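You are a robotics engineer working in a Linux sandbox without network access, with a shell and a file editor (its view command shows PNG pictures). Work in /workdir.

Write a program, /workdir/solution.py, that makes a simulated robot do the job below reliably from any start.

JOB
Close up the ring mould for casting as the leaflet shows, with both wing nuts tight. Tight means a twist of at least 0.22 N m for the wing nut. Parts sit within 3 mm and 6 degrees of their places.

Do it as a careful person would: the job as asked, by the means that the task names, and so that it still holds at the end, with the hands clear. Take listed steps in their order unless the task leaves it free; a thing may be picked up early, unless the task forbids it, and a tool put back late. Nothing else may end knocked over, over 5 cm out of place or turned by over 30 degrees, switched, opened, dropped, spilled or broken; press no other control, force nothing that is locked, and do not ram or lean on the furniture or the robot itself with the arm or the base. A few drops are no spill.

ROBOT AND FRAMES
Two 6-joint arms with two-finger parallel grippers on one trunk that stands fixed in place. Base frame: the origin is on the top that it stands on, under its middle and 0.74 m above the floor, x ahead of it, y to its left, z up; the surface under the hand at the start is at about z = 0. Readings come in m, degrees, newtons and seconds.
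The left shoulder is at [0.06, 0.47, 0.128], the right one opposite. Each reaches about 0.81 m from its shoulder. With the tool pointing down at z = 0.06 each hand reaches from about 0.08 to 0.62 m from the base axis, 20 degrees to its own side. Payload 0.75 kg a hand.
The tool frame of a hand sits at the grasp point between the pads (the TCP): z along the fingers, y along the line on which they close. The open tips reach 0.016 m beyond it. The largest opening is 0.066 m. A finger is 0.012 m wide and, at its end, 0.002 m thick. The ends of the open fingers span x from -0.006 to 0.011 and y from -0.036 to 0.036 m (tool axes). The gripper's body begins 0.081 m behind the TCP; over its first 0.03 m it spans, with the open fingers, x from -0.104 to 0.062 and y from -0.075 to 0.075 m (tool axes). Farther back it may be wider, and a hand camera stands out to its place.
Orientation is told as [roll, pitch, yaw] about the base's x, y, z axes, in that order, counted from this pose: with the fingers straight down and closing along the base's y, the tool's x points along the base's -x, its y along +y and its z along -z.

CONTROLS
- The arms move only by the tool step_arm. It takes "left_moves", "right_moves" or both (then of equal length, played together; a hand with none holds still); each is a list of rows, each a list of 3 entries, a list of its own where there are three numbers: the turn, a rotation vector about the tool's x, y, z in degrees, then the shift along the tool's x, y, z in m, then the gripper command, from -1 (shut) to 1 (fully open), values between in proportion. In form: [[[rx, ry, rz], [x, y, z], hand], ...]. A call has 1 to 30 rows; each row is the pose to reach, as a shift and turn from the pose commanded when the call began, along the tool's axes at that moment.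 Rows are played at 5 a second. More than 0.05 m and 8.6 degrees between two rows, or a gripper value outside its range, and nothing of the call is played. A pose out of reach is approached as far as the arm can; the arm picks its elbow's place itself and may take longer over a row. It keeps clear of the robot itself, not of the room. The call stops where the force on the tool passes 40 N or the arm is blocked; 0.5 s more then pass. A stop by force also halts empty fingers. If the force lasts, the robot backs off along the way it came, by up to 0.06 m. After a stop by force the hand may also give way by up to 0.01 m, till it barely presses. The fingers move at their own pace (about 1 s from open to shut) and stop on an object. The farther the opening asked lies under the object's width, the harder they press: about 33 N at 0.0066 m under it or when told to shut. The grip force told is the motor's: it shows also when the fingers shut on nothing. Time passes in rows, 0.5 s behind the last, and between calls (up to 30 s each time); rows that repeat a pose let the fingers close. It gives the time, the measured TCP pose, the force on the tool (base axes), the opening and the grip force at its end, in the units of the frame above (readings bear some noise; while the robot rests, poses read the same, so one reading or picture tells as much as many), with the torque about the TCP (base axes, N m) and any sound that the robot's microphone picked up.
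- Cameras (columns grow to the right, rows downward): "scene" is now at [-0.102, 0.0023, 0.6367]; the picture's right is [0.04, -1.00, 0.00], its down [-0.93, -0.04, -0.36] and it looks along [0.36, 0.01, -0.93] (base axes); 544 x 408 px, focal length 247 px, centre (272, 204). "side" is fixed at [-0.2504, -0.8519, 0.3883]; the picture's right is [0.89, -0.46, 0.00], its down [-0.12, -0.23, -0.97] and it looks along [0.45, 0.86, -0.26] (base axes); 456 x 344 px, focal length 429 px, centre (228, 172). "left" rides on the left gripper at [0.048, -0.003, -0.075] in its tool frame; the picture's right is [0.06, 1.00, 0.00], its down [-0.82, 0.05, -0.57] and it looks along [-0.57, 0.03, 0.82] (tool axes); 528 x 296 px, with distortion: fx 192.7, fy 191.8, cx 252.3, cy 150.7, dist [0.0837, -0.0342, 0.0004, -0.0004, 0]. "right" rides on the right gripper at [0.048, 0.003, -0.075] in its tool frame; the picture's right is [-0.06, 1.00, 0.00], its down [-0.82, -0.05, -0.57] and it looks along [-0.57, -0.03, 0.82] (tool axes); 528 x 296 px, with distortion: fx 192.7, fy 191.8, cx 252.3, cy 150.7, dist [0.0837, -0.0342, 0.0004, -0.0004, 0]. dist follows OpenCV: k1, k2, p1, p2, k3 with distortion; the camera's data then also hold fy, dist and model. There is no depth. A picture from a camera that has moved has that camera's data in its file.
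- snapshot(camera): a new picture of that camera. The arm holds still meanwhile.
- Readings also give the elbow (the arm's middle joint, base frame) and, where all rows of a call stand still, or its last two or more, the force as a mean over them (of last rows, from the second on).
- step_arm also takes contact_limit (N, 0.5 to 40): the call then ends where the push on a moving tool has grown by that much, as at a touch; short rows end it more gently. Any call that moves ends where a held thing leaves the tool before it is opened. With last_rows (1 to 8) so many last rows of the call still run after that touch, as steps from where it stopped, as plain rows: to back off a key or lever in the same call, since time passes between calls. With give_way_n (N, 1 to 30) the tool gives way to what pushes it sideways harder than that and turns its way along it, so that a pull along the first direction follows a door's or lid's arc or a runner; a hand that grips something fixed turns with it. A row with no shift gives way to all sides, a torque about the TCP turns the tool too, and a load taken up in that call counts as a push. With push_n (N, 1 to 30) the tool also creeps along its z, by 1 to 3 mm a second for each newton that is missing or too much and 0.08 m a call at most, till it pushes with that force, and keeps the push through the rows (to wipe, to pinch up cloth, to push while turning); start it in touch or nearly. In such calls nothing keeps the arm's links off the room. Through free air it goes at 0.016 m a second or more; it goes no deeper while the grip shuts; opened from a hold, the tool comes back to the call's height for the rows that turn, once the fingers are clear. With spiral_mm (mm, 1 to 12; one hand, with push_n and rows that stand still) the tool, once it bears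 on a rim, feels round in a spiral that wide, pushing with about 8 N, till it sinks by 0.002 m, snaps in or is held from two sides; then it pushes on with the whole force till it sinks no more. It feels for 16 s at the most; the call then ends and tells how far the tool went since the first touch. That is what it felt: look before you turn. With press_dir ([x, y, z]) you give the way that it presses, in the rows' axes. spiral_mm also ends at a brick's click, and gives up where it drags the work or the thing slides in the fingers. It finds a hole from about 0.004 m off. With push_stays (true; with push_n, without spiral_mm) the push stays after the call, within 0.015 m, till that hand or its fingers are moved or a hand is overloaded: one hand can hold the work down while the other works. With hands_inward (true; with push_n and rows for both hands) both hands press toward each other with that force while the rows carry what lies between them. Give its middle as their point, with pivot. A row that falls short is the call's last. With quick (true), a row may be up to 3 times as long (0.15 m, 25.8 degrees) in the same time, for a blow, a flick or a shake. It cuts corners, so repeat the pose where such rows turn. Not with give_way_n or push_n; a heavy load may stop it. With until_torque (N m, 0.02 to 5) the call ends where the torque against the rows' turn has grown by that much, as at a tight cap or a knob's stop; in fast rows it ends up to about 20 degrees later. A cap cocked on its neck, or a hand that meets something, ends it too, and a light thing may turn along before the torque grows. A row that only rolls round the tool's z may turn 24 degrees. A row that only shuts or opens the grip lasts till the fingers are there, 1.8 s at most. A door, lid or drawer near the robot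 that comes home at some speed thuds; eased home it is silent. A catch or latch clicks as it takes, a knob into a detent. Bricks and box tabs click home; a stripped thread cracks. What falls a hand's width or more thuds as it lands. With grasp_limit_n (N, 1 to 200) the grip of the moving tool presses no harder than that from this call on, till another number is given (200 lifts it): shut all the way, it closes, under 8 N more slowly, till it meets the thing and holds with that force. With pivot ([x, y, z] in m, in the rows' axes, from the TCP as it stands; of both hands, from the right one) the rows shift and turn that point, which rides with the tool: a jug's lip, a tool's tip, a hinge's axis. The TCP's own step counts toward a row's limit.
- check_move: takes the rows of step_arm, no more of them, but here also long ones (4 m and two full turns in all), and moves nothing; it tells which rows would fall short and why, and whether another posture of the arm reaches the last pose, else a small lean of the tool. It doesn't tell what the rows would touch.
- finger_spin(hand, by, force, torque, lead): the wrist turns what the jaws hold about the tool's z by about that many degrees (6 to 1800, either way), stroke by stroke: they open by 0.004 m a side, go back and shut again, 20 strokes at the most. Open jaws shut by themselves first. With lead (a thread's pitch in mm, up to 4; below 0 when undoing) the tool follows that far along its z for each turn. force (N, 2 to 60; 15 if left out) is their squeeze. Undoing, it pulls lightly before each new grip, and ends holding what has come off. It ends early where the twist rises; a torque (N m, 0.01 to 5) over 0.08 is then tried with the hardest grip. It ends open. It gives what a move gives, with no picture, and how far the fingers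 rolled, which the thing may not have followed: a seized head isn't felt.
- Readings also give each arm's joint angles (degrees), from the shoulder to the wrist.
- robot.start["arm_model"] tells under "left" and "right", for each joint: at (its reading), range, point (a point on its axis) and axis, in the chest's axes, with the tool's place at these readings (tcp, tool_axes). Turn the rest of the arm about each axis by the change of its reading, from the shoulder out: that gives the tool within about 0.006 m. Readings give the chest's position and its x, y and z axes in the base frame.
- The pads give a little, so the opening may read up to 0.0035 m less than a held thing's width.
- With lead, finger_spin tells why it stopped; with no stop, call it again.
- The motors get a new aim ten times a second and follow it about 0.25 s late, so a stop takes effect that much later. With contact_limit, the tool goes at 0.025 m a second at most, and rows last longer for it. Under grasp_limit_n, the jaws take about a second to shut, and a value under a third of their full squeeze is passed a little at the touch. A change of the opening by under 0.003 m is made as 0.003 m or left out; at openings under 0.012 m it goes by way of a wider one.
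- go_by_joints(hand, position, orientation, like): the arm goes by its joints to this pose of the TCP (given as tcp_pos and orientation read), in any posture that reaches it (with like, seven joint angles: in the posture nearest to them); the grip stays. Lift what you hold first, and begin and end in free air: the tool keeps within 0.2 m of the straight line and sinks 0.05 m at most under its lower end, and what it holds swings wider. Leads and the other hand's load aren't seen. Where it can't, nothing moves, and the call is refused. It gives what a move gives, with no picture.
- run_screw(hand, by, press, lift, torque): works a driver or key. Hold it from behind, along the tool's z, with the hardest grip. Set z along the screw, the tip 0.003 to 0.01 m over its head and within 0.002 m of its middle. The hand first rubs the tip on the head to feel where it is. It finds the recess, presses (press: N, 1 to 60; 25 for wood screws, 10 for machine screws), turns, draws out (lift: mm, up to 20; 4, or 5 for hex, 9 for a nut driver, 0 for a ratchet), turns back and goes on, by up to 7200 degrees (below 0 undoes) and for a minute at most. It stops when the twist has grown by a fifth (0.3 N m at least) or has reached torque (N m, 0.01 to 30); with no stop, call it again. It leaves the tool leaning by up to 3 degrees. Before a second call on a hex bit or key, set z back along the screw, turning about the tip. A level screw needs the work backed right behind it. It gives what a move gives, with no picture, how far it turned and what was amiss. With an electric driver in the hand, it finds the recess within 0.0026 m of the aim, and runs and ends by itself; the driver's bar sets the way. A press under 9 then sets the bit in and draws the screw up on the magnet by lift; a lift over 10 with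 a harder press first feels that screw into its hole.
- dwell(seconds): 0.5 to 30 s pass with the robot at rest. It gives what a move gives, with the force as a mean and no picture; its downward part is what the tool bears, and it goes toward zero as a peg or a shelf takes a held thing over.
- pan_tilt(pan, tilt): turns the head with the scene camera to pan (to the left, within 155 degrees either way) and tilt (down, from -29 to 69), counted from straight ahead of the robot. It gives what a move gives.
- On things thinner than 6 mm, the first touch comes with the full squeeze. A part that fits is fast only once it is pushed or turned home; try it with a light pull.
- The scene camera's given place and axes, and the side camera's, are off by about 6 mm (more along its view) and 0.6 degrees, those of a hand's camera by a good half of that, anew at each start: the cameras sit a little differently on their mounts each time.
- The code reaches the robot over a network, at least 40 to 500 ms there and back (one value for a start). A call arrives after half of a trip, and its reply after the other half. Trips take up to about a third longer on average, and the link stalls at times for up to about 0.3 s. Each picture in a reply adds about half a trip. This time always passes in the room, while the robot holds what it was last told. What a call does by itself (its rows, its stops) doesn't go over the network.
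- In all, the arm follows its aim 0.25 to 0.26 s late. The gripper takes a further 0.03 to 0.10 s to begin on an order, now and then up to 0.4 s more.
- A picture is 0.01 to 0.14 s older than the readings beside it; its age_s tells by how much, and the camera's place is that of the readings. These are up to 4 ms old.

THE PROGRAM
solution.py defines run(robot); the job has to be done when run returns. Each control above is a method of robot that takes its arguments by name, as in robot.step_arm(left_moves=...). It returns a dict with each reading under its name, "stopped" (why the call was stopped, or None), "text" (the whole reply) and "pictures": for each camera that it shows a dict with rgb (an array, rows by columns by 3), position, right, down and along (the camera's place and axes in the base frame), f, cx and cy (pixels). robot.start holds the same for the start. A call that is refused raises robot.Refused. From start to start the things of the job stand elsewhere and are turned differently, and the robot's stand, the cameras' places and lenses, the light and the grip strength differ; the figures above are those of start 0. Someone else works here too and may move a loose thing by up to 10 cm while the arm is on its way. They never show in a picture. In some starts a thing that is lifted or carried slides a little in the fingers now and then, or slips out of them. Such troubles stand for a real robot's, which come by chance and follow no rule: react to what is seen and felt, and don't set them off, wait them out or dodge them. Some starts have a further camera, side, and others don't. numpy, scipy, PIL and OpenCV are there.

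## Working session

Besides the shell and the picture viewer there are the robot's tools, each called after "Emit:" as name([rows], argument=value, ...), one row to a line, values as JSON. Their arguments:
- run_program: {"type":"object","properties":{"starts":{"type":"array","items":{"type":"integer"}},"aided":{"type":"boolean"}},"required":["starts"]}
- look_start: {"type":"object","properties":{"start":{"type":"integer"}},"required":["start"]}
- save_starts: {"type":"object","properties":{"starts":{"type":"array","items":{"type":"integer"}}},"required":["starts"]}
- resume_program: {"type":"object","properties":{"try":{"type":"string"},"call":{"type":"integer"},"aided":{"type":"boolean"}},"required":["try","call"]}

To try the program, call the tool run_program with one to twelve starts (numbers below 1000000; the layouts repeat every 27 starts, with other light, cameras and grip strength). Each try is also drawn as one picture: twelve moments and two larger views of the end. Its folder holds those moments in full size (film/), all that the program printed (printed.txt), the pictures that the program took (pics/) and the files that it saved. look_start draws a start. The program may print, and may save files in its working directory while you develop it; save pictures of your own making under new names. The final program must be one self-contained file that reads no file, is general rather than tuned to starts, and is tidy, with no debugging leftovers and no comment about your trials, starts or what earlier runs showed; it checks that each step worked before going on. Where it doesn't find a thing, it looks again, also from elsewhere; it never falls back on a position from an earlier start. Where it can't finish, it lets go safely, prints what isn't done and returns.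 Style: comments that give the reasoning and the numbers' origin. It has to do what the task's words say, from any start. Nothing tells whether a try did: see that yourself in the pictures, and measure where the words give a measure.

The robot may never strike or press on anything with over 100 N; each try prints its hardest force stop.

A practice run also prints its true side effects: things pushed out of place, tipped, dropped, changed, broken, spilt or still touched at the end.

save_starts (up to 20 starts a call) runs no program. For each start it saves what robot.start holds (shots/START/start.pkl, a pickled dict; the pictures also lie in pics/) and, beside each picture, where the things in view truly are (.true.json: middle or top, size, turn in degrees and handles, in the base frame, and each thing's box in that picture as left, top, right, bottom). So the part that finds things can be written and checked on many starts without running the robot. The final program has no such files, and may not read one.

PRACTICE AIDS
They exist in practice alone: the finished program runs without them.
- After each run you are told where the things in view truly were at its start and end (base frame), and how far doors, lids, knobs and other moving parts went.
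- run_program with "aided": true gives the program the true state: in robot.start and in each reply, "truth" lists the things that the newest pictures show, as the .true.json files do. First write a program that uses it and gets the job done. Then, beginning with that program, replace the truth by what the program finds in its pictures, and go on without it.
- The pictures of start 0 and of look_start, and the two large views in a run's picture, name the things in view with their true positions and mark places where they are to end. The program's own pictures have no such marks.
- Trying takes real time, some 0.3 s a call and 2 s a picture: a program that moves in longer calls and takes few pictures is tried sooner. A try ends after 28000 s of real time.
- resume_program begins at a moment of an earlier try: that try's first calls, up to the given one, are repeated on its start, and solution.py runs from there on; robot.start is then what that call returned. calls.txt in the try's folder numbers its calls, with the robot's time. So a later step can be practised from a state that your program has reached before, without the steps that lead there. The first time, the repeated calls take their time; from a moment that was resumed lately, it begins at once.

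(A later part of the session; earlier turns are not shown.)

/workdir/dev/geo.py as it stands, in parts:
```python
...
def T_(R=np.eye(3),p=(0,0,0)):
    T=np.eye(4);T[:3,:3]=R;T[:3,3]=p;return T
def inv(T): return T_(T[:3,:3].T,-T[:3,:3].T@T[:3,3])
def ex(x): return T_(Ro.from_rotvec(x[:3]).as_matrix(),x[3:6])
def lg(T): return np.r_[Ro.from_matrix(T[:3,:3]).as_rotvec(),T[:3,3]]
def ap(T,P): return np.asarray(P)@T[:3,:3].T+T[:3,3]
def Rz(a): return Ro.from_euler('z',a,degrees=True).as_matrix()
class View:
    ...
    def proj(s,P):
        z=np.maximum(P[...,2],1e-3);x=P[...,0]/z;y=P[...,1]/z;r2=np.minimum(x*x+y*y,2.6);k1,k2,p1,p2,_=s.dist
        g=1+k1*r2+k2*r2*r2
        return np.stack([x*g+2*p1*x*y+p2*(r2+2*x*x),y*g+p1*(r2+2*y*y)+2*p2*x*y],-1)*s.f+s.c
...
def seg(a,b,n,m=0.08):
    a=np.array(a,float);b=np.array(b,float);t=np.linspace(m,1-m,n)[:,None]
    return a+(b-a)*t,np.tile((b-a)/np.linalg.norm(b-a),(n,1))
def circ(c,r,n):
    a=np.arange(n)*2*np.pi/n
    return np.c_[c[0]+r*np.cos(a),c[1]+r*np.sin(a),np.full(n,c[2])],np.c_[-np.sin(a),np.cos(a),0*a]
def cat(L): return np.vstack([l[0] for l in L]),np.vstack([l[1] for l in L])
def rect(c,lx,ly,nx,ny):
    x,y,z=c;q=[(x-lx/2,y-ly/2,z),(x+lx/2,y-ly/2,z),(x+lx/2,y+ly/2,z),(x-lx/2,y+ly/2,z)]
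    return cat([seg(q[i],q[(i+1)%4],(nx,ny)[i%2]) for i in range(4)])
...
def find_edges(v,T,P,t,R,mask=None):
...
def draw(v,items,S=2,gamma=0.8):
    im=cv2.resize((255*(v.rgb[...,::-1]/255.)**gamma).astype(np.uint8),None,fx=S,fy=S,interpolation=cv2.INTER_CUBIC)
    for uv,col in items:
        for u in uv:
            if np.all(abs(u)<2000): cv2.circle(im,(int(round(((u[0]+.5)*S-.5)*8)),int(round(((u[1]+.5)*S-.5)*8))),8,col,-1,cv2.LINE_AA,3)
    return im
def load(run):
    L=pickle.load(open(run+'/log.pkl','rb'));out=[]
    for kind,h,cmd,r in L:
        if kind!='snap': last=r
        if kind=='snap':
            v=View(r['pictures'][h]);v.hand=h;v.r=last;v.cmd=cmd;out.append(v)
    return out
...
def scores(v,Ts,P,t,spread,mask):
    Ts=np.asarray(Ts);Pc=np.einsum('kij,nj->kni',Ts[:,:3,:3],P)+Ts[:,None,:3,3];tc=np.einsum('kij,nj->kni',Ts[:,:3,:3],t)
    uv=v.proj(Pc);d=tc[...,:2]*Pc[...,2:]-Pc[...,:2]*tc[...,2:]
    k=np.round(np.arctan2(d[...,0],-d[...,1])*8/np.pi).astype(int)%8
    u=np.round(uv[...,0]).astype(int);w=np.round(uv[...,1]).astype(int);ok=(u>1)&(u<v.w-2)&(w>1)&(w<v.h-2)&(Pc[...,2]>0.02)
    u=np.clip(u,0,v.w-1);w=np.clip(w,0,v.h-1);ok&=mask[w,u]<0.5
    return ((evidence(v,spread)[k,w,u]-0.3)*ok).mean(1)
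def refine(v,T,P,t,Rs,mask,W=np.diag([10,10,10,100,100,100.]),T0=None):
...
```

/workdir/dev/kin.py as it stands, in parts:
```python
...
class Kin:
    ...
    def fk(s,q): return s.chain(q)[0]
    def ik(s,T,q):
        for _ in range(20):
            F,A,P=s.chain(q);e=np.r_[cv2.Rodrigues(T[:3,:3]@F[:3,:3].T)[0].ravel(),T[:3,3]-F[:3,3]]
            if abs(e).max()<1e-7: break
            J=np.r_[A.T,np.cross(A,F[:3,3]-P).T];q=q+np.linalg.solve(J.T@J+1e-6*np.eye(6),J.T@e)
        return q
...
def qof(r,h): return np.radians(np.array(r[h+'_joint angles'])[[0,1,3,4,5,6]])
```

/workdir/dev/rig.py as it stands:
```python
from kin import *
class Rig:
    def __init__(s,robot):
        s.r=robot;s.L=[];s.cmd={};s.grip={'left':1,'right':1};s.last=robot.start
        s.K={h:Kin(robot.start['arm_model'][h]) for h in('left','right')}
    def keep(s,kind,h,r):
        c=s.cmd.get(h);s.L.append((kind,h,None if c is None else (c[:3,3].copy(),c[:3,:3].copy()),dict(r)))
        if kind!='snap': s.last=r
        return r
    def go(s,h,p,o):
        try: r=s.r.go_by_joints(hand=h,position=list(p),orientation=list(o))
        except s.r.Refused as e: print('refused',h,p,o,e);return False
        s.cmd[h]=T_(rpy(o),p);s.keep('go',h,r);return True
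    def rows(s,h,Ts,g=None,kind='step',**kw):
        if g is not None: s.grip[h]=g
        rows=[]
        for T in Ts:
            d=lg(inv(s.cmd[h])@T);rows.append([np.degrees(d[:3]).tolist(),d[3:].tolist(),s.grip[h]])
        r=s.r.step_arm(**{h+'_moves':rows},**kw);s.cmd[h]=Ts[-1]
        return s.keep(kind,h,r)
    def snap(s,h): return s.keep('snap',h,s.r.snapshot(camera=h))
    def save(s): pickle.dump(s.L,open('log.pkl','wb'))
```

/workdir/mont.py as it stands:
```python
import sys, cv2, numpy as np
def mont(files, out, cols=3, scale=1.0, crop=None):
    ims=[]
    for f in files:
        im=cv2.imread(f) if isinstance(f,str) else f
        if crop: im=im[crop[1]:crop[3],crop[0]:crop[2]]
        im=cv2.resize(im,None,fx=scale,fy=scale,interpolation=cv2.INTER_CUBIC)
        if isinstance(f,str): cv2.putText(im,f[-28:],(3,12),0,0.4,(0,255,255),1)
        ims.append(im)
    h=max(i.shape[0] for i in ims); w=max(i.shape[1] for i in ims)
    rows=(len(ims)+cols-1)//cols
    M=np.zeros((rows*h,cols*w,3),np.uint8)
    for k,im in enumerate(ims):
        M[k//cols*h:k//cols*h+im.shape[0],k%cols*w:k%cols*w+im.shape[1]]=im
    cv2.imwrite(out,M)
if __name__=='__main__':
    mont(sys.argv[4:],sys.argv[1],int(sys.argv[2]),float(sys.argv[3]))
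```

```bash
cd /workdir; cat > dev/t6.py <<'E'
import sys;sys.path[:0]=['/workdir','/workdir/dev']
from kin import *
from mont import mont
from scipy.optimize import least_squares
np.set_printoptions(precision=2,suppress=True,linewidth=160)
XN={'left':ex(np.array([-0.49015, -0.46196, 1.45945, 0.048, -0.00288, -0.0751])),'right':ex(np.array([-0.46916, -0.49799, 1.57445, 0.048, 0.00288, -0.0751]))}
V=[v for v in load('runs/005_start0') if v.hand=='right']
for v in V: v.o=v.r['right_grip_width']
# first: point correspondences in start 0 to fix the scale, by eye from the montage of six openings
from scipy.ndimage import gaussian_filter
G=np.array([[6.38,1.86,16.22],[-4.57,2.11,17.46],[-21.11,4.94,-54.27],[5.92,4,17.28],[20.78,19.49,-43.69],[6.48,10.01,-45.39],[13.68,13.62,-54.08]])
LINES=[(0,1,4,.25),(1,2,30,.04),(3,4,24,.04),(5,6,8,.1)]
def model(G,o):
    L=[]
    for sg in(-1,1):
        Q=(G*1e-3+[0,o/2,0])*[1,sg,1]
        for a,b,n,m in LINES:
            if (a==5 and o<0.045) or o<0.005 and a<3: continue
            e=Q[b] if a!=3 else Q[a]+(Q[b]-Q[a])*np.interp(o,[0,.05],[.6,.9])
            L.append(seg(Q[a],e,n,m))
    return cat(L)
T=inv(XN['right']@ex(np.r_[0,0,0,0.0007,0.0045,-0.001]))
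def ba(groups,G,Rs,fixG=False):
    for R in Rs:
        E=[[find_edges(v,inv(XN[h]@ex(x)),*model(G,v.o),R) for v in vs] for h,vs,x in groups]
        def res(G,h,vs,x,Es):
            T=inv(XN[h]@ex(x));return np.concatenate([((v.proj(ap(T,model(G,v.o)[0]))-e)*n).sum(1)[ok] for v,(e,n,ok,b) in zip(vs,Es)])
        for it in range(3):
            n=21+6*len(groups);H=np.zeros((n,n));b=np.zeros(n);rr=[]
            for i,((h,vs,x),Es) in enumerate(zip(groups,E)):
                r=res(G,h,vs,x,Es);rr.append(r)
                J=np.stack([(res(G+d.reshape(7,3)*1e-2,h,vs,x,Es)-r)/1e-2 for d in np.eye(21)]+[(res(G,h,vs,x+d*1e-5,Es)-r)/1e-5 for d in np.eye(6)],1)
                w=1/(1+(r/max(R/4,.3))**2)/0.5**2;k=np.r_[:21,21+6*i:27+6*i];H[np.ix_(k,k)]+=J.T@(J*w[:,None]);b[k]+=J.T@(w*r)
                p=1/np.r_[[.006]*3,[.003]*3]**2;k=k[21:];H[k,k]+=p;b[k]+=p*x
            H[range(21),range(21)]+=1e6 if fixG else 0.3
            d=-np.linalg.solve(H,b);G=G+d[:21].reshape(7,3)
            for i,g in enumerate(groups): g[2]=g[2]+d[21+6*i:27+6*i]
    print('med',np.median(abs(np.concatenate(rr))))
    return G
g0=['right',V,np.r_[0,0,0,0.0007,0.0045,-0.001]]
G=ba([g0],G,[6,4,3,2,2,2]);print(G,g0[2]*1e3)
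groups=[g0]
grid=np.stack(np.meshgrid(*[np.arange(-10,10.1,1.5)*1e-3]*3),-1).reshape(-1,3)
for i in range(27):
    s=pickle.load(open('shots/%d/start.pkl'%i,'rb'))
    for h in XN:
        v=View(s['pictures'][h]);v.o=0.066;P,t=model(G,v.o)
        sc=scores(v,[inv(XN[h]@T_(p=p)) for p in grid],P,t,2,np.zeros((v.h,v.w)))
        groups.append([h,[v],np.r_[0,0,0,grid[sc.argmax()]]]);del v.__dict__[('ev',2)]
G=ba(groups,G,[4,3],True);G=ba(groups,G,[2,2,2,2,2]);print(np.round(G,2).tolist())
A=np.array([g[2] for g in groups])*np.r_[[57.3]*3,[1e3]*3];print(A[:12]);print(A.mean(0),A.std(0))
mont([draw(v,[(v.proj(ap(inv(XN[h]@ex(x)),model(G,v.o)[0])),(0,0,255))],1.5) for h,v,x in [(g0[0],V[k],g0[2]) for k in(1,3)]+[(g[0],g[1][0],g[2]) for g in groups[5:7]]],'v/a.png',2)
E
time python3 dev/t6.py
```

```text
med 0.10824652708197527
[[  6.31   0.05  13.94]
 [  0.97  -0.05  13.51]
 [-24.11   6.88 -53.93]
 [ 10.89  -1.63  16.27]
 [ 21.32  26.85 -41.76]
 [  9.9    6.68 -43.37]
 [ 18.59   8.11 -52.77]] [-0.27 -0.2  -0.12  0.5   1.04  0.51]
med 0.1079871883732729
med 0.10096798430483633
[[6.46, 0.11, 16.04], [-0.96, 0.07, 15.97], [-25.62, 6.8, -53.29], [8.75, 1.09, 17.31], [20.88, 27.2, -43.36], [9.12, 6.51, -41.89], [20.12, 8.05, -53.68]]
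[[-0.2   0.03  0.    0.53  0.88  3.25]
 [-0.01 -0.04 -0.38  0.79  1.12  3.06]
 [-0.22  0.13 -0.02  0.39  0.86  3.22]
 [-0.06 -0.26 -0.19 -1.12 -1.08 -6.11]
 [ 0.22 -0.06  0.25  3.22  3.72  4.63]
 [-0.34 -0.19  0.14 -3.87  1.64 -0.45]
 [ 0.11 -0.5  -0.44  0.45  0.41 -8.52]
 [ 0.1   0.21  0.26 -0.35  1.62  5.06]
 [-0.3  -0.15  0.29 -0.91  1.22  2.84]
 [ 0.01  0.2  -0.19  0.64  0.92 -2.17]
 [-0.16 -0.2   0.14 -0.84 -1.01 -4.54]
 [-0.41  0.45 -0.   -2.27  1.38 14.5 ]]
[-0.    0.05  0.02 -0.16 -0.02 -0.04] [0.23 0.22 0.2  1.94 1.82 4.51]
real	0m31.772s
user	0m29.420s
sys	0m1.521s
```

View /workdir/v/a.png

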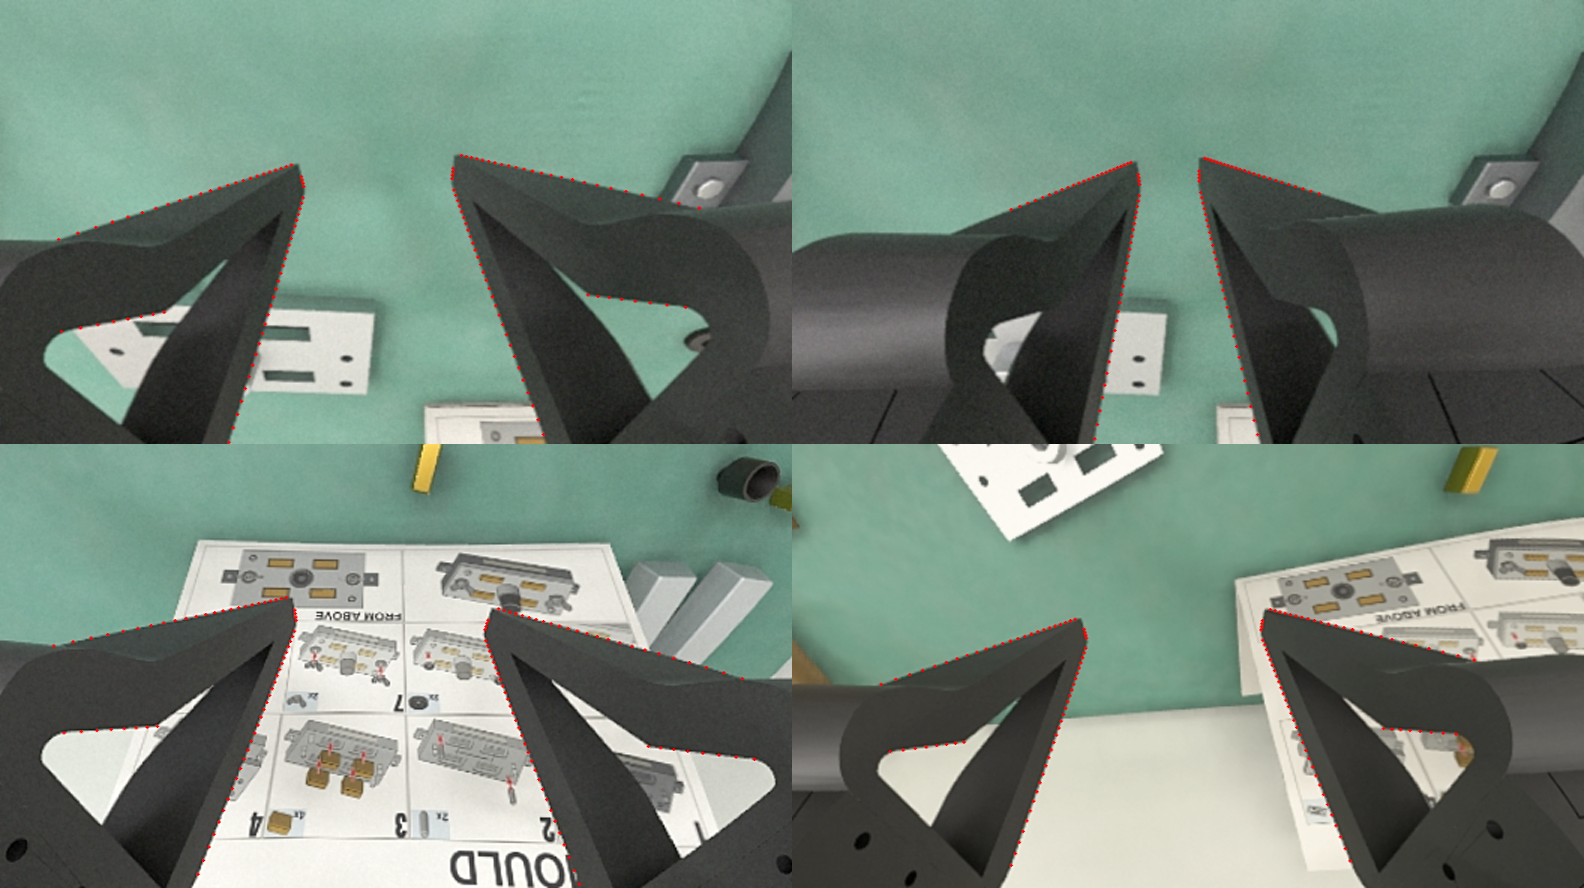

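```bash
cd /workdir; cat > dev/t7.py <<'E'
import sys;sys.path[:0]=['/workdir','/workdir/dev']
from kin import *
from mont import mont
import glob
np.set_printoptions(precision=3,suppress=True,linewidth=160)
P,t=cat([rect((0,0,0),.106,.192,12,20),circ((.037,.079,0),.005,8),circ((-.037,-.079,0),.005,8)]+[rect((a*.028,b*.035,-.0027),.0165,.0385,3,5) for a in(-1,1) for b in(-1,1)])
for i in range(27):
    s=pickle.load(open('shots/%d/start.pkl'%i,'rb'));v=View(s['pictures']['scene']);m=np.zeros((v.h,v.w))
    G=[T_(Rz(a),(x,y,0.025)) for x in np.arange(0.1,0.24,0.005) for y in np.arange(-0.1,0.1,0.005) for a in (-6,0,6)]
    sc=scores(v,[inv(v.T)@g for g in G],P,t,1,m);T,n,H=refine(v,inv(v.T)@G[sc.argmax()],P,t,[3,2,2],m,W=np.diag([300,300,10,100,100,1000.]))
    M=v.T@T;print(i,round(sc.max(),2),n,M[:3,3],np.degrees(lg(M)[2]).round(1),end=' | ' if i%2==0 else '\n')
Pp='runs/005_start0/pics/'
a=sorted(glob.glob(Pp+'*side.png'))[1:4];b=sorted(glob.glob(Pp+'*scene.png'))[1:4]
mont([cv2.imread(f)[20:260,80:360] for f in a]+[cv2.imread(f)[40:280,130:410] for f in b],'v/a.png',3,2)
E
python3 dev/t7.py
```

```text
0 0.43 141 [0.153 0.054 0.025] -0.6 | 1 0.36 142 [ 0.196 -0.002  0.025] 0.0
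2 0.45 140 [0.143 0.058 0.025] -0.1 | 3 0.41 141 [ 0.197 -0.     0.025] 0.2
4 0.43 140 [ 0.143 -0.044  0.025] 0.4 | 5 0.4 140 [0.154 0.051 0.025] -0.4
6 0.42 142 [0.202 0.003 0.025] -0.4 | 7 0.42 141 [ 0.146 -0.047  0.025] 0.2
8 0.4 143 [0.199 0.003 0.025] -0.6 | 9 0.32 141 [0.203 0.055 0.025] -0.5
10 0.37 139 [0.198 0.002 0.025] 0.3 | 11 0.35 138 [0.189 0.042 0.025] 0.0
12 0.44 141 [0.199 0.004 0.025] 0.3 | 13 0.46 142 [0.137 0.055 0.025] -0.6
14 0.35 135 [0.192 0.005 0.024] -0.1 | 15 0.43 135 [0.195 0.005 0.025] -0.2
16 0.37 139 [0.196 0.    0.025] -0.1 | 17 0.37 113 [0.137 0.049 0.024] 0.7
18 0.37 120 [0.193 0.001 0.024] 0.1 | 19 0.4 140 [ 0.199 -0.001  0.025] 0.4
20 0.39 138 [0.189 0.004 0.024] 0.3 | 21 0.34 141 [0.21  0.055 0.025] -0.3
22 0.39 139 [0.192 0.004 0.025] -0.3 | 23 0.44 138 [ 0.151 -0.002  0.025] -0.1
24 0.44 143 [ 0.196 -0.053  0.025] -0.2 | 25 0.42 97 [ 0.191 -0.     0.024] 0.2
26 0.41 136 [0.138 0.056 0.024] -0.1 | 
```

View /workdir/v/a.png

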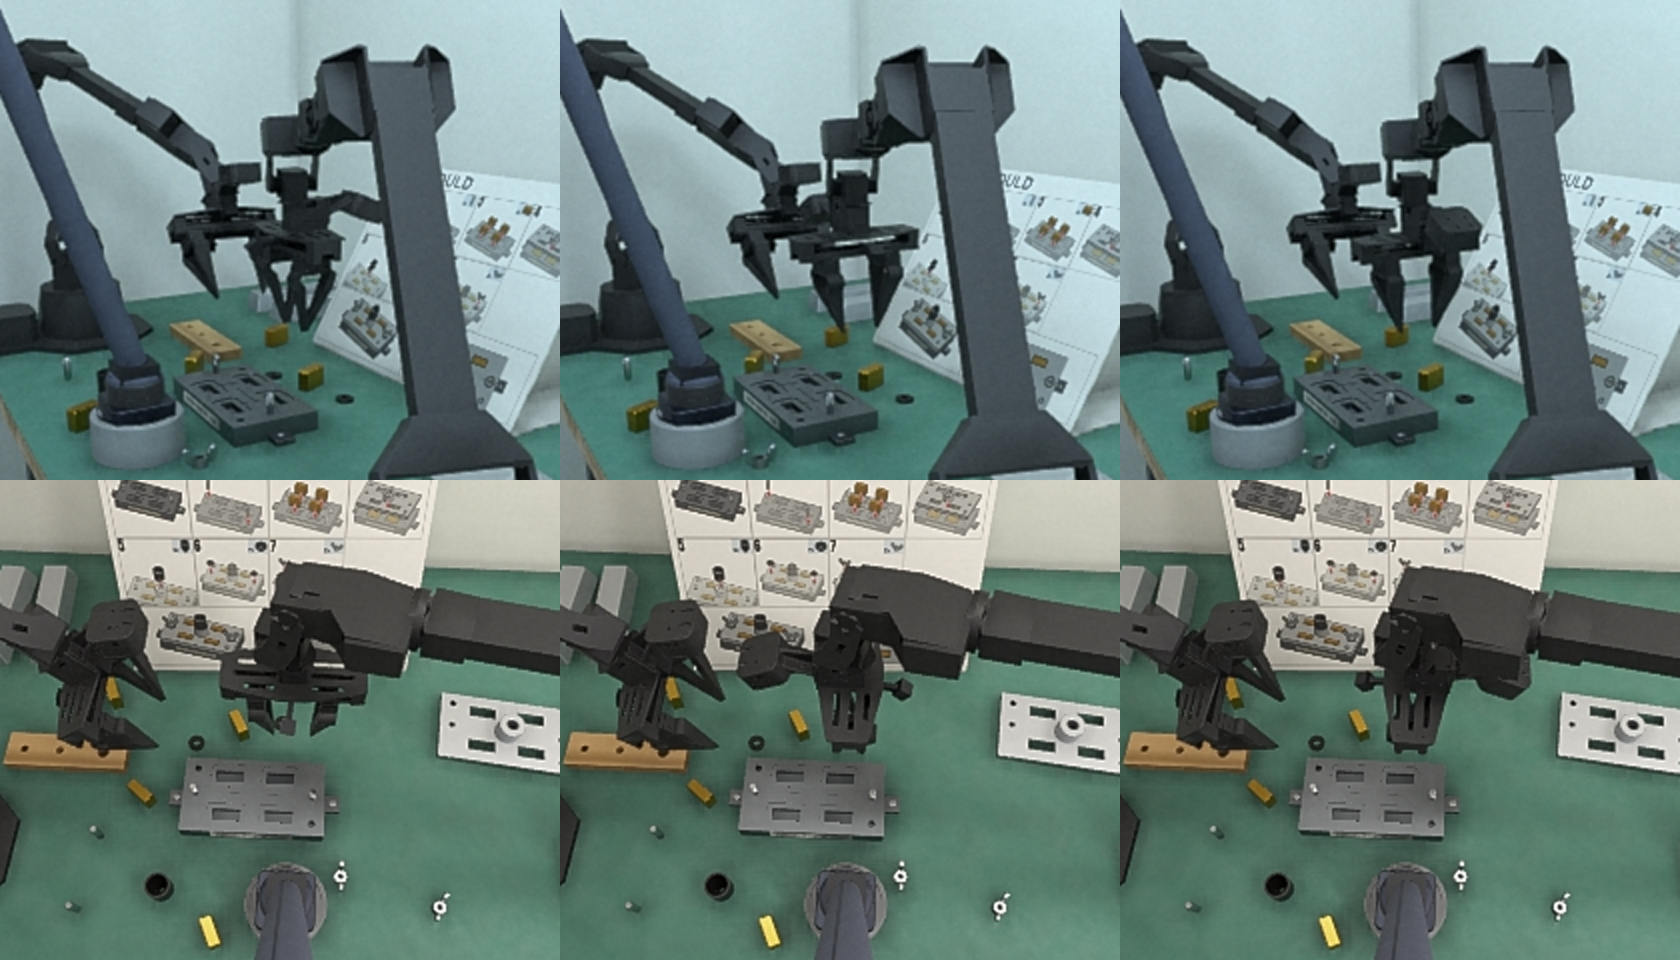

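```bash
cd /workdir; cat > solution.py <<'E'
import sys;sys.path[:0]=['/workdir/dev']
from rig import *
np.set_printoptions(precision=2,suppress=True,linewidth=160)
def read(g,h): return T_(rpy(g.last[h+'_orientation']),g.last[h+'_tcp_pos'])
def run(robot):
    g=Rig(robot)
    P,t=cat([rect((0,0,0),.106,.192,12,20)]+[rect((a*.028,b*.035,-.0027),.0165,.0385,3,5) for a in(-1,1) for b in(-1,1)])
    v=View(robot.start['pictures']['scene']);G=[T_(p=(x,y,0.025)) for x in np.arange(0.1,0.24,0.005) for y in np.arange(-0.1,0.1,0.005)]
    M=G[scores(v,[inv(v.T)@a for a in G],P,t,1,np.zeros((v.h,v.w))).argmax()][:3,3];print(M)
    for h,s in (('right',-1),('left',1)): g.go(h,[0.28,0.42*s,0.25],[0,0,0]);g.rows(h,[g.cmd[h]]*3)
    g.snap('scene')
    for h,s in (('right',-1),('left',1)):
        K=g.K[h]
        g.go(h,[0.1,0.25*s,0.12],[0,0,0])
        for w in (0,1): g.rows(h,[g.cmd[h]]*3,w);g.snap(h)
        for d,o in (([0.04,0.27*s,0.12],[0,-25,-90*s]),([0.1,0.17*s,0.14],[0,0,-110*s]),([0.02,0,0.19],[0,20,0]),([0.03,0,0.10],[0,15,0]),([0.0,0.04*s,0.08],[0,0,-90*s]),([0.0,-0.04*s,0.08],[0,0,90*s]),([-0.01,0,0.09],[0,0,180]),([0.01,0.02*s,0.08],[0,0,0]),([0.01,0.05*s,0.09],[20*-s,0,0])):
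            if g.go(h,M+d,o): g.rows(h,[g.cmd[h]]*4);g.snap(h)
        for d,o in (([0,0.0,0.08],[0,0,0]),([0.03,0.08*s,0.08],[0,0,-45*s])):
            if not g.go(h,M+d,o): continue
            goal=g.cmd[h].copy();aim=goal.copy()
            for it in range(5):
                q=K.ik(T_(p=(0,0,0.016))@aim,qof(g.last,h));top=K.fk(q+np.radians([0.6,0,0,0.8,0,1.0]))
                g.rows(h,[top,top]+[T_(p=(0,0,z))@aim for z in(0.012,0.008,0.004,0,0,0)],kind='ilc')
                F=read(g,h);er=Ro.from_matrix(F[:3,:3]@goal[:3,:3].T).as_rotvec();ep=F[:3,3]-goal[:3,3]
                print(h,it,ep*1e3,np.degrees(er),np.degrees(qof(g.last,h)-K.ik(aim,q)))
                if it in(0,1,2): aim=T_(Ro.from_rotvec(-er).as_matrix()@aim[:3,:3],aim[:3,3]-ep)
            for z in (2,4,6,8):
                g.rows(h,[T_(p=(0,0,-z*1e-3))@aim]*2,kind='ilc');print('  down',z,(read(g,h)[:3,3]-goal[:3,3])*1e3)
        g.go(h,[0.28,0.42*s,0.25],[0,0,0])
    g.save()
E
```

```text
(no output)
```

Emit:
run_program(starts=[1,2,3])

```text
start 1: the program ran to its end; ended at 167 s after 111 calls; force stops 0; side effects: none; picture: runs/006_start1/film.png
truly, at the start (base frame, m): dowel pin middle [0.11, 0.278, 0.016], turned 148.0 degrees; slot core middle [0.336, 0.17, 0.015], turned -22.0 degrees; slot core middle [0.152, 0.241, 0.015], turned 127.0 degrees; slot core middle [0.065, 0.24, 0.015], turned -68.0 degrees; slot core middle [0.089, 0.178, 0.015], turned 112.0 degrees; upper mould half middle [0.261, -0.293, 0.017], turned 41.0 degrees; pouring bush middle [0.333, 0.277, 0.02], turned 166.0 degrees; thick washer middle [0.046, -0.122, 0.003], turned -30.0 degrees; thick washer middle [0.039, 0.074, 0.003], turned -135.0 degrees; wing nut middle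 [0.1, 0.001, 0.011], turned 96.0 degrees; wing nut middle [0.211, -0.149, 0.011], turned -166.0 degrees; mould leaflet middle [0.492, 0.058, 0.133], turned -92.0 degrees; aluminium ingot middle [0.496, 0.42, 0.016], turned -2.0 degrees; aluminium ingot middle [0.501, 0.345, 0.016], turned 3.0 degrees; dowel holder middle [0.256, 0.27, 0.008], turned -90.0 degrees
truly, at the end (base frame, m): dowel pin middle [0.11, 0.278, 0.016], turned 148.0 degrees; slot core middle [0.336, 0.17, 0.015], turned -22.0 degrees; slot core middle [0.152, 0.241, 0.015], turned 127.0 degrees; slot core middle [0.065, 0.24, 0.015], turned -68.0 degrees; slot core middle [0.089, 0.178, 0.015], turned 112.0 degrees; upper mould half middle [0.261, -0.293, 0.017], turned 41.0 degrees; pouring bush middle [0.333, 0.277, 0.02], turned 166.0 degrees; thick washer middle [0.046, -0.122, 0.003], turned -30.0 degrees; thick washer middle [0.039, 0.074, 0.003], turned -135.0 degrees; wing nut middle [0.1, 0.001, 0.011], turned 96.0 degrees; wing nut middle [0.211, -0.149, 0.011], turned -166.0 degrees; dowel holder middle [0.256, 0.27, 0.008], turned -90.0 degrees; aluminium ingot middle [0.496, 0.42, 0.016], turned -2.0 degrees; aluminium ingot middle [0.501, 0.345, 0.016], turned 3.0 degrees; raw d-ring middle [0.303, -0.675, 0.027], turned -90.0 degrees; raw rectangle ring middle [0.26, -0.675, 0.025], turned -90.0 degrees
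[0.2  0.   0.03]
right 0 [-1.8 -1.  -3.7] [-0.6  0.2  0.1] [ 0.14  0.34  0.21 -0.04  0.14  0.09]
right 1 [ 0.3 -0.3 -3.3] [-0.3  0.2  0. ] [ 0.1   0.64  0.22  0.09  0.06 -0.06]
right 2 [-0.1  0.4 -1.3] [-0.3 -0.1 -0.1] [ 0.21  0.98  0.   -0.    0.18  0.13]
right 3 [-0.  -0.6 -3.8] [-0.3  0.1 -0.2] [ 0.11  1.19  0.33  0.01 -0.    0.37]
right 4 [ 0.2 -0.3 -2.8] [-0.2  0.2 -0.1] [0.11 1.19 0.13 0.11 0.1  0.17]
  down 2 [ 0.2 -0.1 -3.9]
  down 4 [ 0.5 -0.2 -5. ]
  down 6 [ 0.3 -0.  -6.4]
  down 8 [ 0.2 -0.8 -8.8]
right 0 [-1.2 -0.  -4.9] [-0.99  0.43 -0.1 ] [ 0.14  0.85 -0.25  0.08  0.46  0.19]
right 1 [-0.1 -0.9 -3.4] [-0.07  0.21 -0.1 ] [-0.01  1.03  0.13  0.19  0.18  0.13]
right 2 [-0.6  0.7  3.4] [ 0.21 -0.21 -0.1 ] [ 0.17  0.66 -0.09  0.06  0.32  0.46]
right 3 [ 0.2 -0.5  1.5] [ 0.21 -0.07  0.3 ] [0.14 0.37 0.07 0.04 0.28 0.17]
right 4 [ 0.5 -0.3  2.6] [ 0.21 -0.07  0.3 ] [ 0.14  0.47 -0.13  0.14  0.48  0.07]
  down 2 [ 0.4 -0.6  1. ]
  down 4 [ 0.4 -0.  -1.7]
  down 6 [ 0.5 -0.2 -3.4]
  down 8 [ 0.4 -0.6 -5.5]
left 0 [-1.8  0.7 -3.9] [0.7 0.4 0.3] [0.14 0.44 0.12 0.25 0.23 0.39]
left 1 [-0.5  0.3 -4.9] [ 0.5 -0.  -0.2] [0.24 0.93 0.17 0.05 0.18 0.25]
left 2 [ 1.2  0.4 -0.3] [ 0.3 -0.1 -0.1] [ 0.15  1.08 -0.02 -0.09  0.41  0.08]
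left 3 [-0.6 -0.1 -1.4] [ 0.   0.2 -0.1] [0.17 1.27 0.02 0.03 0.34 0.04]
left 4 [-1.1 -0.8  0.3] [-0.1  0.4  0. ] [ 0.17  1.17 -0.28  0.23  0.64  0.14]
  down 2 [-1.1 -0.2 -2.2]
  down 4 [-0.7 -0.8 -3.8]
  down 6 [-0.9  0.1 -5.9]
  down 8 [-0.6 -0.1 -6.9]
left 0 [-1.7  0.7 -6.2] [ 0.99  0.57 -0.  ] [ 0.14  0.85 -0.03  0.18  0.25  0.09]
left 1 [-0.2 -0.7  1.5] [-0.28  0.14 -0.  ] [ 0.05  0.69 -0.14  0.32  0.35 -0.05]
left 2 [0.5 0.1 1.9] [ 0.   -0.14  0.1 ] [ 0.1   0.57 -0.37  0.27  0.69  0.02]
left 3 [-0.4  0.3 -0.4] [-0.07 -0.07  0.1 ] [ 0.1   0.45 -0.06  0.14  0.35  0.26]
left 4 [-0.6  0.6 -0.9] [-0.07  0.07  0.1 ] [0.1  0.45 0.04 0.34 0.25 0.16]
  down 2 [-0.5  0.8 -2. ]
  down 4 [-0.4  0.5 -3.1]
  down 6 [-0.2  0.6 -5.3]
  down 8 [-0.   0.5 -7.5]

start 2: the program ran to its end; ended at 163 s after 109 calls; force stops 0; side effects: none; picture: runs/006_start2/film.png
truly, at the start (base frame, m): dowel pin middle [0.112, 0.204, 0.016], turned -133.0 degrees; dowel pin middle [0.158, 0.263, 0.016], turned -56.0 degrees; slot core middle [0.217, 0.179, 0.015], turned -98.0 degrees; slot core middle [0.296, 0.125, 0.015], turned 173.0 degrees; slot core middle [0.012, 0.139, 0.015], turned -147.0 degrees; slot core middle [0.284, 0.476, 0.015], turned 114.0 degrees; upper mould half middle [0.229, -0.277, 0.017], turned -72.0 degrees; pouring bush middle [0.282, 0.399, 0.02], turned -144.0 degrees; thick washer middle [-0.038, 0.262, 0.003], turned 29.0 degrees; thick washer middle [0.107, -0.143, 0.003], turned 105.0 degrees; wing nut middle [0.209, -0.096, 0.011], turned -54.0 degrees; wing nut middle [0.058, -0.317, 0.011], turned 34.0 degrees; mould leaflet middle [0.46, 0.122, 0.133], turned -86.0 degrees; dowel holder middle [0.206, 0.32, 0.008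], turned -90.0 degrees; aluminium ingot middle [0.451, 0.395, 0.016], turned 3.0 degrees
truly, at the end (base frame, m): dowel pin middle [0.112, 0.204, 0.016], turned -133.0 degrees; dowel pin middle [0.158, 0.263, 0.016], turned -56.0 degrees; slot core middle [0.217, 0.179, 0.015], turned -98.0 degrees; slot core middle [0.296, 0.125, 0.015], turned 173.0 degrees; slot core middle [0.012, 0.139, 0.015], turned -147.0 degrees; slot core middle [0.284, 0.476, 0.015], turned 114.0 degrees; upper mould half middle [0.229, -0.277, 0.017], turned -72.0 degrees; pouring bush middle [0.282, 0.399, 0.02], turned -144.0 degrees; thick washer middle [-0.038, 0.262, 0.003], turned 29.0 degrees; thick washer middle [0.107, -0.143, 0.003], turned 105.0 degrees; wing nut middle [0.209, -0.096, 0.011], turned -54.0 degrees; wing nut middle [0.058, -0.317, 0.011], turned 34.0 degrees; dowel holder middle [0.206, 0.32, 0.008], turned -90.0 degrees; aluminium ingot middle [0.451, 0.395, 0.016], turned 3.0 degrees; aluminium ingot middle [0.446, 0.47, 0.016], turned -2.0 degrees; raw d-ring middle [0.253, -0.625, 0.027], turned -90.0 degrees
[0.15 0.06 0.03]
refused right [0.17 0.06 0.21] [0, 20, 0] it found no way there; nothing moved
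right 0 [-2.9 -0.6 -3.7] [-0.9  0.2  0.1] [ 0.21  0.68 -0.52  0.06  0.73  0.16]
right 1 [ 1.1 -0.8 -9.9] [-0.6  0.3 -0.2] [0.09 1.33 0.23 0.21 0.06 0.13]
right 2 [-0.8  0.4 -4.1] [-0.5  0.1  0.1] [0.19 1.88 0.12 0.31 0.15 0.12]
right 3 [ 1.  -0.8 -3.8] [-0.2  0.1  0. ] [-0.03  1.88  0.83  0.33 -0.45  0.  ]
right 4 [0.6 0.2 0.1] [ 0.1 -0.  -0.1] [0.07 1.78 0.13 0.33 0.05 0.1 ]
  down 2 [ 0.2 -0.6 -3.3]
  down 4 [ 0.4 -0.3 -3.8]
  down 6 [ 0.5 -1.2 -6.4]
  down 8 [ 0.8 -1.1 -7.3]
right 0 [-2.5 -1.7 -7.7] [-1.27  0.57 -0.09] [0.15 0.86 0.08 0.18 0.41 0.2 ]
right 1 [ 1.3  0.1 -3.8] [-0.21 -0.07  0.  ] [0.09 1.32 0.12 0.11 0.09 0.18]
right 2 [-0.5 -0.2  2.6] [0.  0.  0.1] [0.09 1.1  0.06 0.09 0.46 0.11]
right 3 [-1.1  0.5  1. ] [ 0.21 -0.07  0.  ] [0.24 0.82 0.14 0.09 0.26 0.16]
right 4 [-0.7  1.4  2. ] [ 0.57 -0.14  0.  ] [0.24 0.82 0.04 0.09 0.16 0.16]
  down 2 [-0.5  1.7  1.4]
  down 4 [-0.1  1.9  0.9]
  down 6 [-0.2  1.  -1.5]
  down 8 [ 0.2  1.2 -2.9]
left 0 [-1.4  0.2 -0.8] [0.5 0.2 0.1] [ 0.12  0.31 -0.21  0.05  0.49  0.18]
left 1 [-0.4  0.5 -3.3] [ 0.3  0.1 -0. ] [0.16 0.6  0.01 0.05 0.3  0.19]
left 2 [ 0.7 -0.5 -1.7] [0.  0.1 0. ] [ 0.08  0.79 -0.05  0.19  0.19  0.1 ]
left 3 [-0.2 -0.   0.5] [0.  0.1 0. ] [-0.04  0.82 -0.14  0.4   0.27  0.04]
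left 4 [-0.1  0.6  0.4] [ 0.1  0.1 -0. ] [0.06 0.72 0.06 0.3  0.27 0.04]
  down 2 [-0.1  1.3 -1.2]
  down 4 [-0.1  0.3 -1.6]
  down 6 [-0.2  0.6 -2.5]
  down 8 [-0.   0.4 -3.5]
left 0 [-2.2 -0.  -1.2] [ 0.28  0.14 -0.  ] [0.32 0.21 0.03 0.08 0.11 0.27]
left 1 [ 1.3  0.5 -0. ] [ 0.14 -0.   -0.  ] [ 0.14  0.16 -0.02  0.02  0.22  0.07]
left 2 [-1.   0.7 -1.5] [0.14 0.28 0.  ] [0.13 0.24 0.19 0.17 0.17 0.09]
left 3 [ 1.3 -0.6  1.3] [-0.35 -0.21 -0.  ] [ 0.03  0.11  0.1   0.11  0.01 -0.01]
left 4 [ 0.5 -0.   1.1] [-0.28 -0.28 -0.1 ] [ 0.13  0.01  0.3   0.01  0.01 -0.01]
  down 2 [ 0.4 -0.2  0.1]
  down 4 [ 0.7 -0.8 -2.6]
  down 6 [ 0.9 -1.2 -3.7]
  down 8 [ 0.8 -0.6 -6.6]

start 3: the program ran to its end; ended at 154 s after 111 calls; force stops 0; side effects: none; picture: runs/006_start3/film.png
truly, at the start (base frame, m): dowel pin middle [0.097, 0.29, 0.016], turned -171.0 degrees; dowel pin middle [0.126, 0.188, 0.016], turned -73.0 degrees; slot core middle [0.333, 0.033, 0.015], turned -98.0 degrees; slot core middle [0.125, -0.07, 0.015], turned 105.0 degrees; slot core middle [0.24, 0.43, 0.015], turned 126.0 degrees; slot core middle [0.311, 0.11, 0.015], turned 75.0 degrees; upper mould half middle [0.238, -0.261, 0.017], turned 24.0 degrees; pouring bush middle [0.345, 0.28, 0.02], turned -13.0 degrees; thick washer middle [0.065, -0.089, 0.003], turned 71.0 degrees; thick washer middle [0.01, -0.328, 0.003], turned 77.0 degrees; wing nut middle [0.089, -0.23, 0.011], turned 16.0 degrees; wing nut middle [0.294, -0.02, 0.011], turned -158.0 degrees; aluminium ingot middle [0.496, 0.42, 0.016], turned -2.0 degrees; aluminium ingot middle [0.501, 0.345, 0.016], turned 3.0 degrees; dowel holder middle [0.256, 0.27, 0.008], turned -90.0 degrees; raw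 d-ring middle [0.303, -0.675, 0.027], turned -90.0 degrees
truly, at the end (base frame, m): dowel pin middle [0.097, 0.29, 0.016], turned -171.0 degrees; dowel pin middle [0.126, 0.188, 0.016], turned -73.0 degrees; slot core middle [0.333, 0.033, 0.015], turned -98.0 degrees; slot core middle [0.125, -0.07, 0.015], turned 105.0 degrees; slot core middle [0.24, 0.43, 0.015], turned 126.0 degrees; slot core middle [0.311, 0.11, 0.015], turned 75.0 degrees; upper mould half middle [0.238, -0.261, 0.017], turned 24.0 degrees; pouring bush middle [0.345, 0.28, 0.02], turned -13.0 degrees; thick washer middle [0.065, -0.089, 0.003], turned 71.0 degrees; thick washer middle [0.01, -0.328, 0.003], turned 77.0 degrees; wing nut middle [0.089, -0.23, 0.011], turned 16.0 degrees; wing nut middle [0.294, -0.02, 0.011], turned -158.0 degrees; dowel holder middle [0.256, 0.27, 0.008], turned -90.0 degrees; aluminium ingot middle [0.496, 0.42, 0.016], turned -2.0 degrees; aluminium ingot middle [0.501, 0.345, 0.016], turned 3.0 degrees; raw d-ring middle [0.303, -0.675, 0.027], turned -90.0 degrees
[0.2  0.   0.03]
right 0 [-1.7 -1.2 -4.1] [-0.5  0.3  0. ] [0.1  0.25 0.29 0.15 0.04 0.06]
right 1 [0.8 0.6 0.2] [-0.1  0.2  0. ] [-0.01  0.49 -0.1   0.3   0.36 -0.08]
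right 2 [-0.8 -0.6 -2.4] [-0.5 -0.1  0.1] [ 0.16  0.76 -0.1   0.07  0.44  0.05]
right 3 [-0.7  0.3 -3.5] [-0.1  0.2  0. ] [ 0.12  1.01  0.15  0.22  0.09 -0.03]
right 4 [-0.6  0.5 -2.3] [-0.1 -0.   0.1] [0.22 1.01 0.05 0.02 0.29 0.07]
  down 2 [-0.3 -0.  -4.4]
  down 4 [-0.3 -0.1 -5.5]
  down 6 [-0.2 -0.  -6.8]
  down 8 [-0.   0.7 -7.4]
right 0 [-2.  -0.4 -5.9] [-0.85  0.71 -0.1 ] [ 0.06  0.8  -0.02  0.28  0.27  0.01]
right 1 [-0.2 -1.  -0.6] [-0.14 -0.14 -0.  ] [0.14 0.8  0.26 0.1  0.15 0.19]
right 2 [ 0.7 -0.1  0.7] [ 0.07 -0.21  0.1 ] [0.1  0.6  0.23 0.01 0.15 0.01]
right 3 [-0.3  1.1  2.1] [0.21 0.21 0.1 ] [ 0.08  0.5  -0.06  0.23  0.39 -0.05]
right 4 [-0.   1.5  2.4] [0.21 0.07 0.  ] [ 0.18  0.5  -0.16  0.13  0.39  0.05]
  down 2 [-0.3  0.9  0.3]
  down 4 [-0.1  1.  -0.7]
  down 6 [-0.1  1.5 -3.2]
  down 8 [-0.1  1.7 -4.2]
left 0 [-1.7 -0.4 -2.4] [ 0.4  0.2 -0.1] [ 0.2   0.36 -0.11  0.16  0.13 -0.04]
left 1 [-0.3  0.4 -2.2] [ 0.5  0.1 -0.1] [ 0.28  0.76 -0.41  0.04  0.57  0.01]
left 2 [ 0.8 -0.1 -3.2] [0.2 0.1 0.4] [ 0.12  1.12 -0.28  0.09  0.39  0.36]
left 3 [-0.3  1.2 -4.8] [ 0.3  0.3 -0. ] [0.02 1.37 0.15 0.32 0.02 0.16]
left 4 [-0.9  0.5 -3.6] [ 0.3  0.2 -0. ] [ 0.12  1.37 -0.05  0.12  0.12  0.36]
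  down 2 [-0.9  0.4 -4.4]
  down 4 [-0.9  0.6 -5.6]
  down 6 [-0.9  0.2 -6.8]
  down 8 [-0.6 -0.  -7.8]
left 0 [-1.5  0.4 -5.4] [ 0.85  0.42 -0.1 ] [ 0.16  0.7  -0.01 -0.01  0.16  0.01]
left 1 [-0.5 -0.5 -0.3] [-0.07  0.21  0.2 ] [ 0.1   0.84 -0.03  0.34  0.19  0.14]
left 2 [ 0.3 -0.2  0.1] [0.  0.  0.1] [ 0.09  0.81 -0.18  0.37  0.29  0.15]
left 3 [-0.4  0.6 -1.4] [0.14 0.   0.1 ] [0.06 0.86 0.02 0.27 0.13 0.33]
left 4 [ 0.6  0.1 -0. ] [ 0.   -0.14  0.1 ] [ 0.06  0.86 -0.18  0.17  0.13  0.33]
  down 2 [ 0.5 -0.  -1.3]
  down 4 [ 0.6  0.5 -3. ]
  down 6 [ 0.6  0.1 -3.5]
  down 8 [ 0.7  0.6 -5. ]
```

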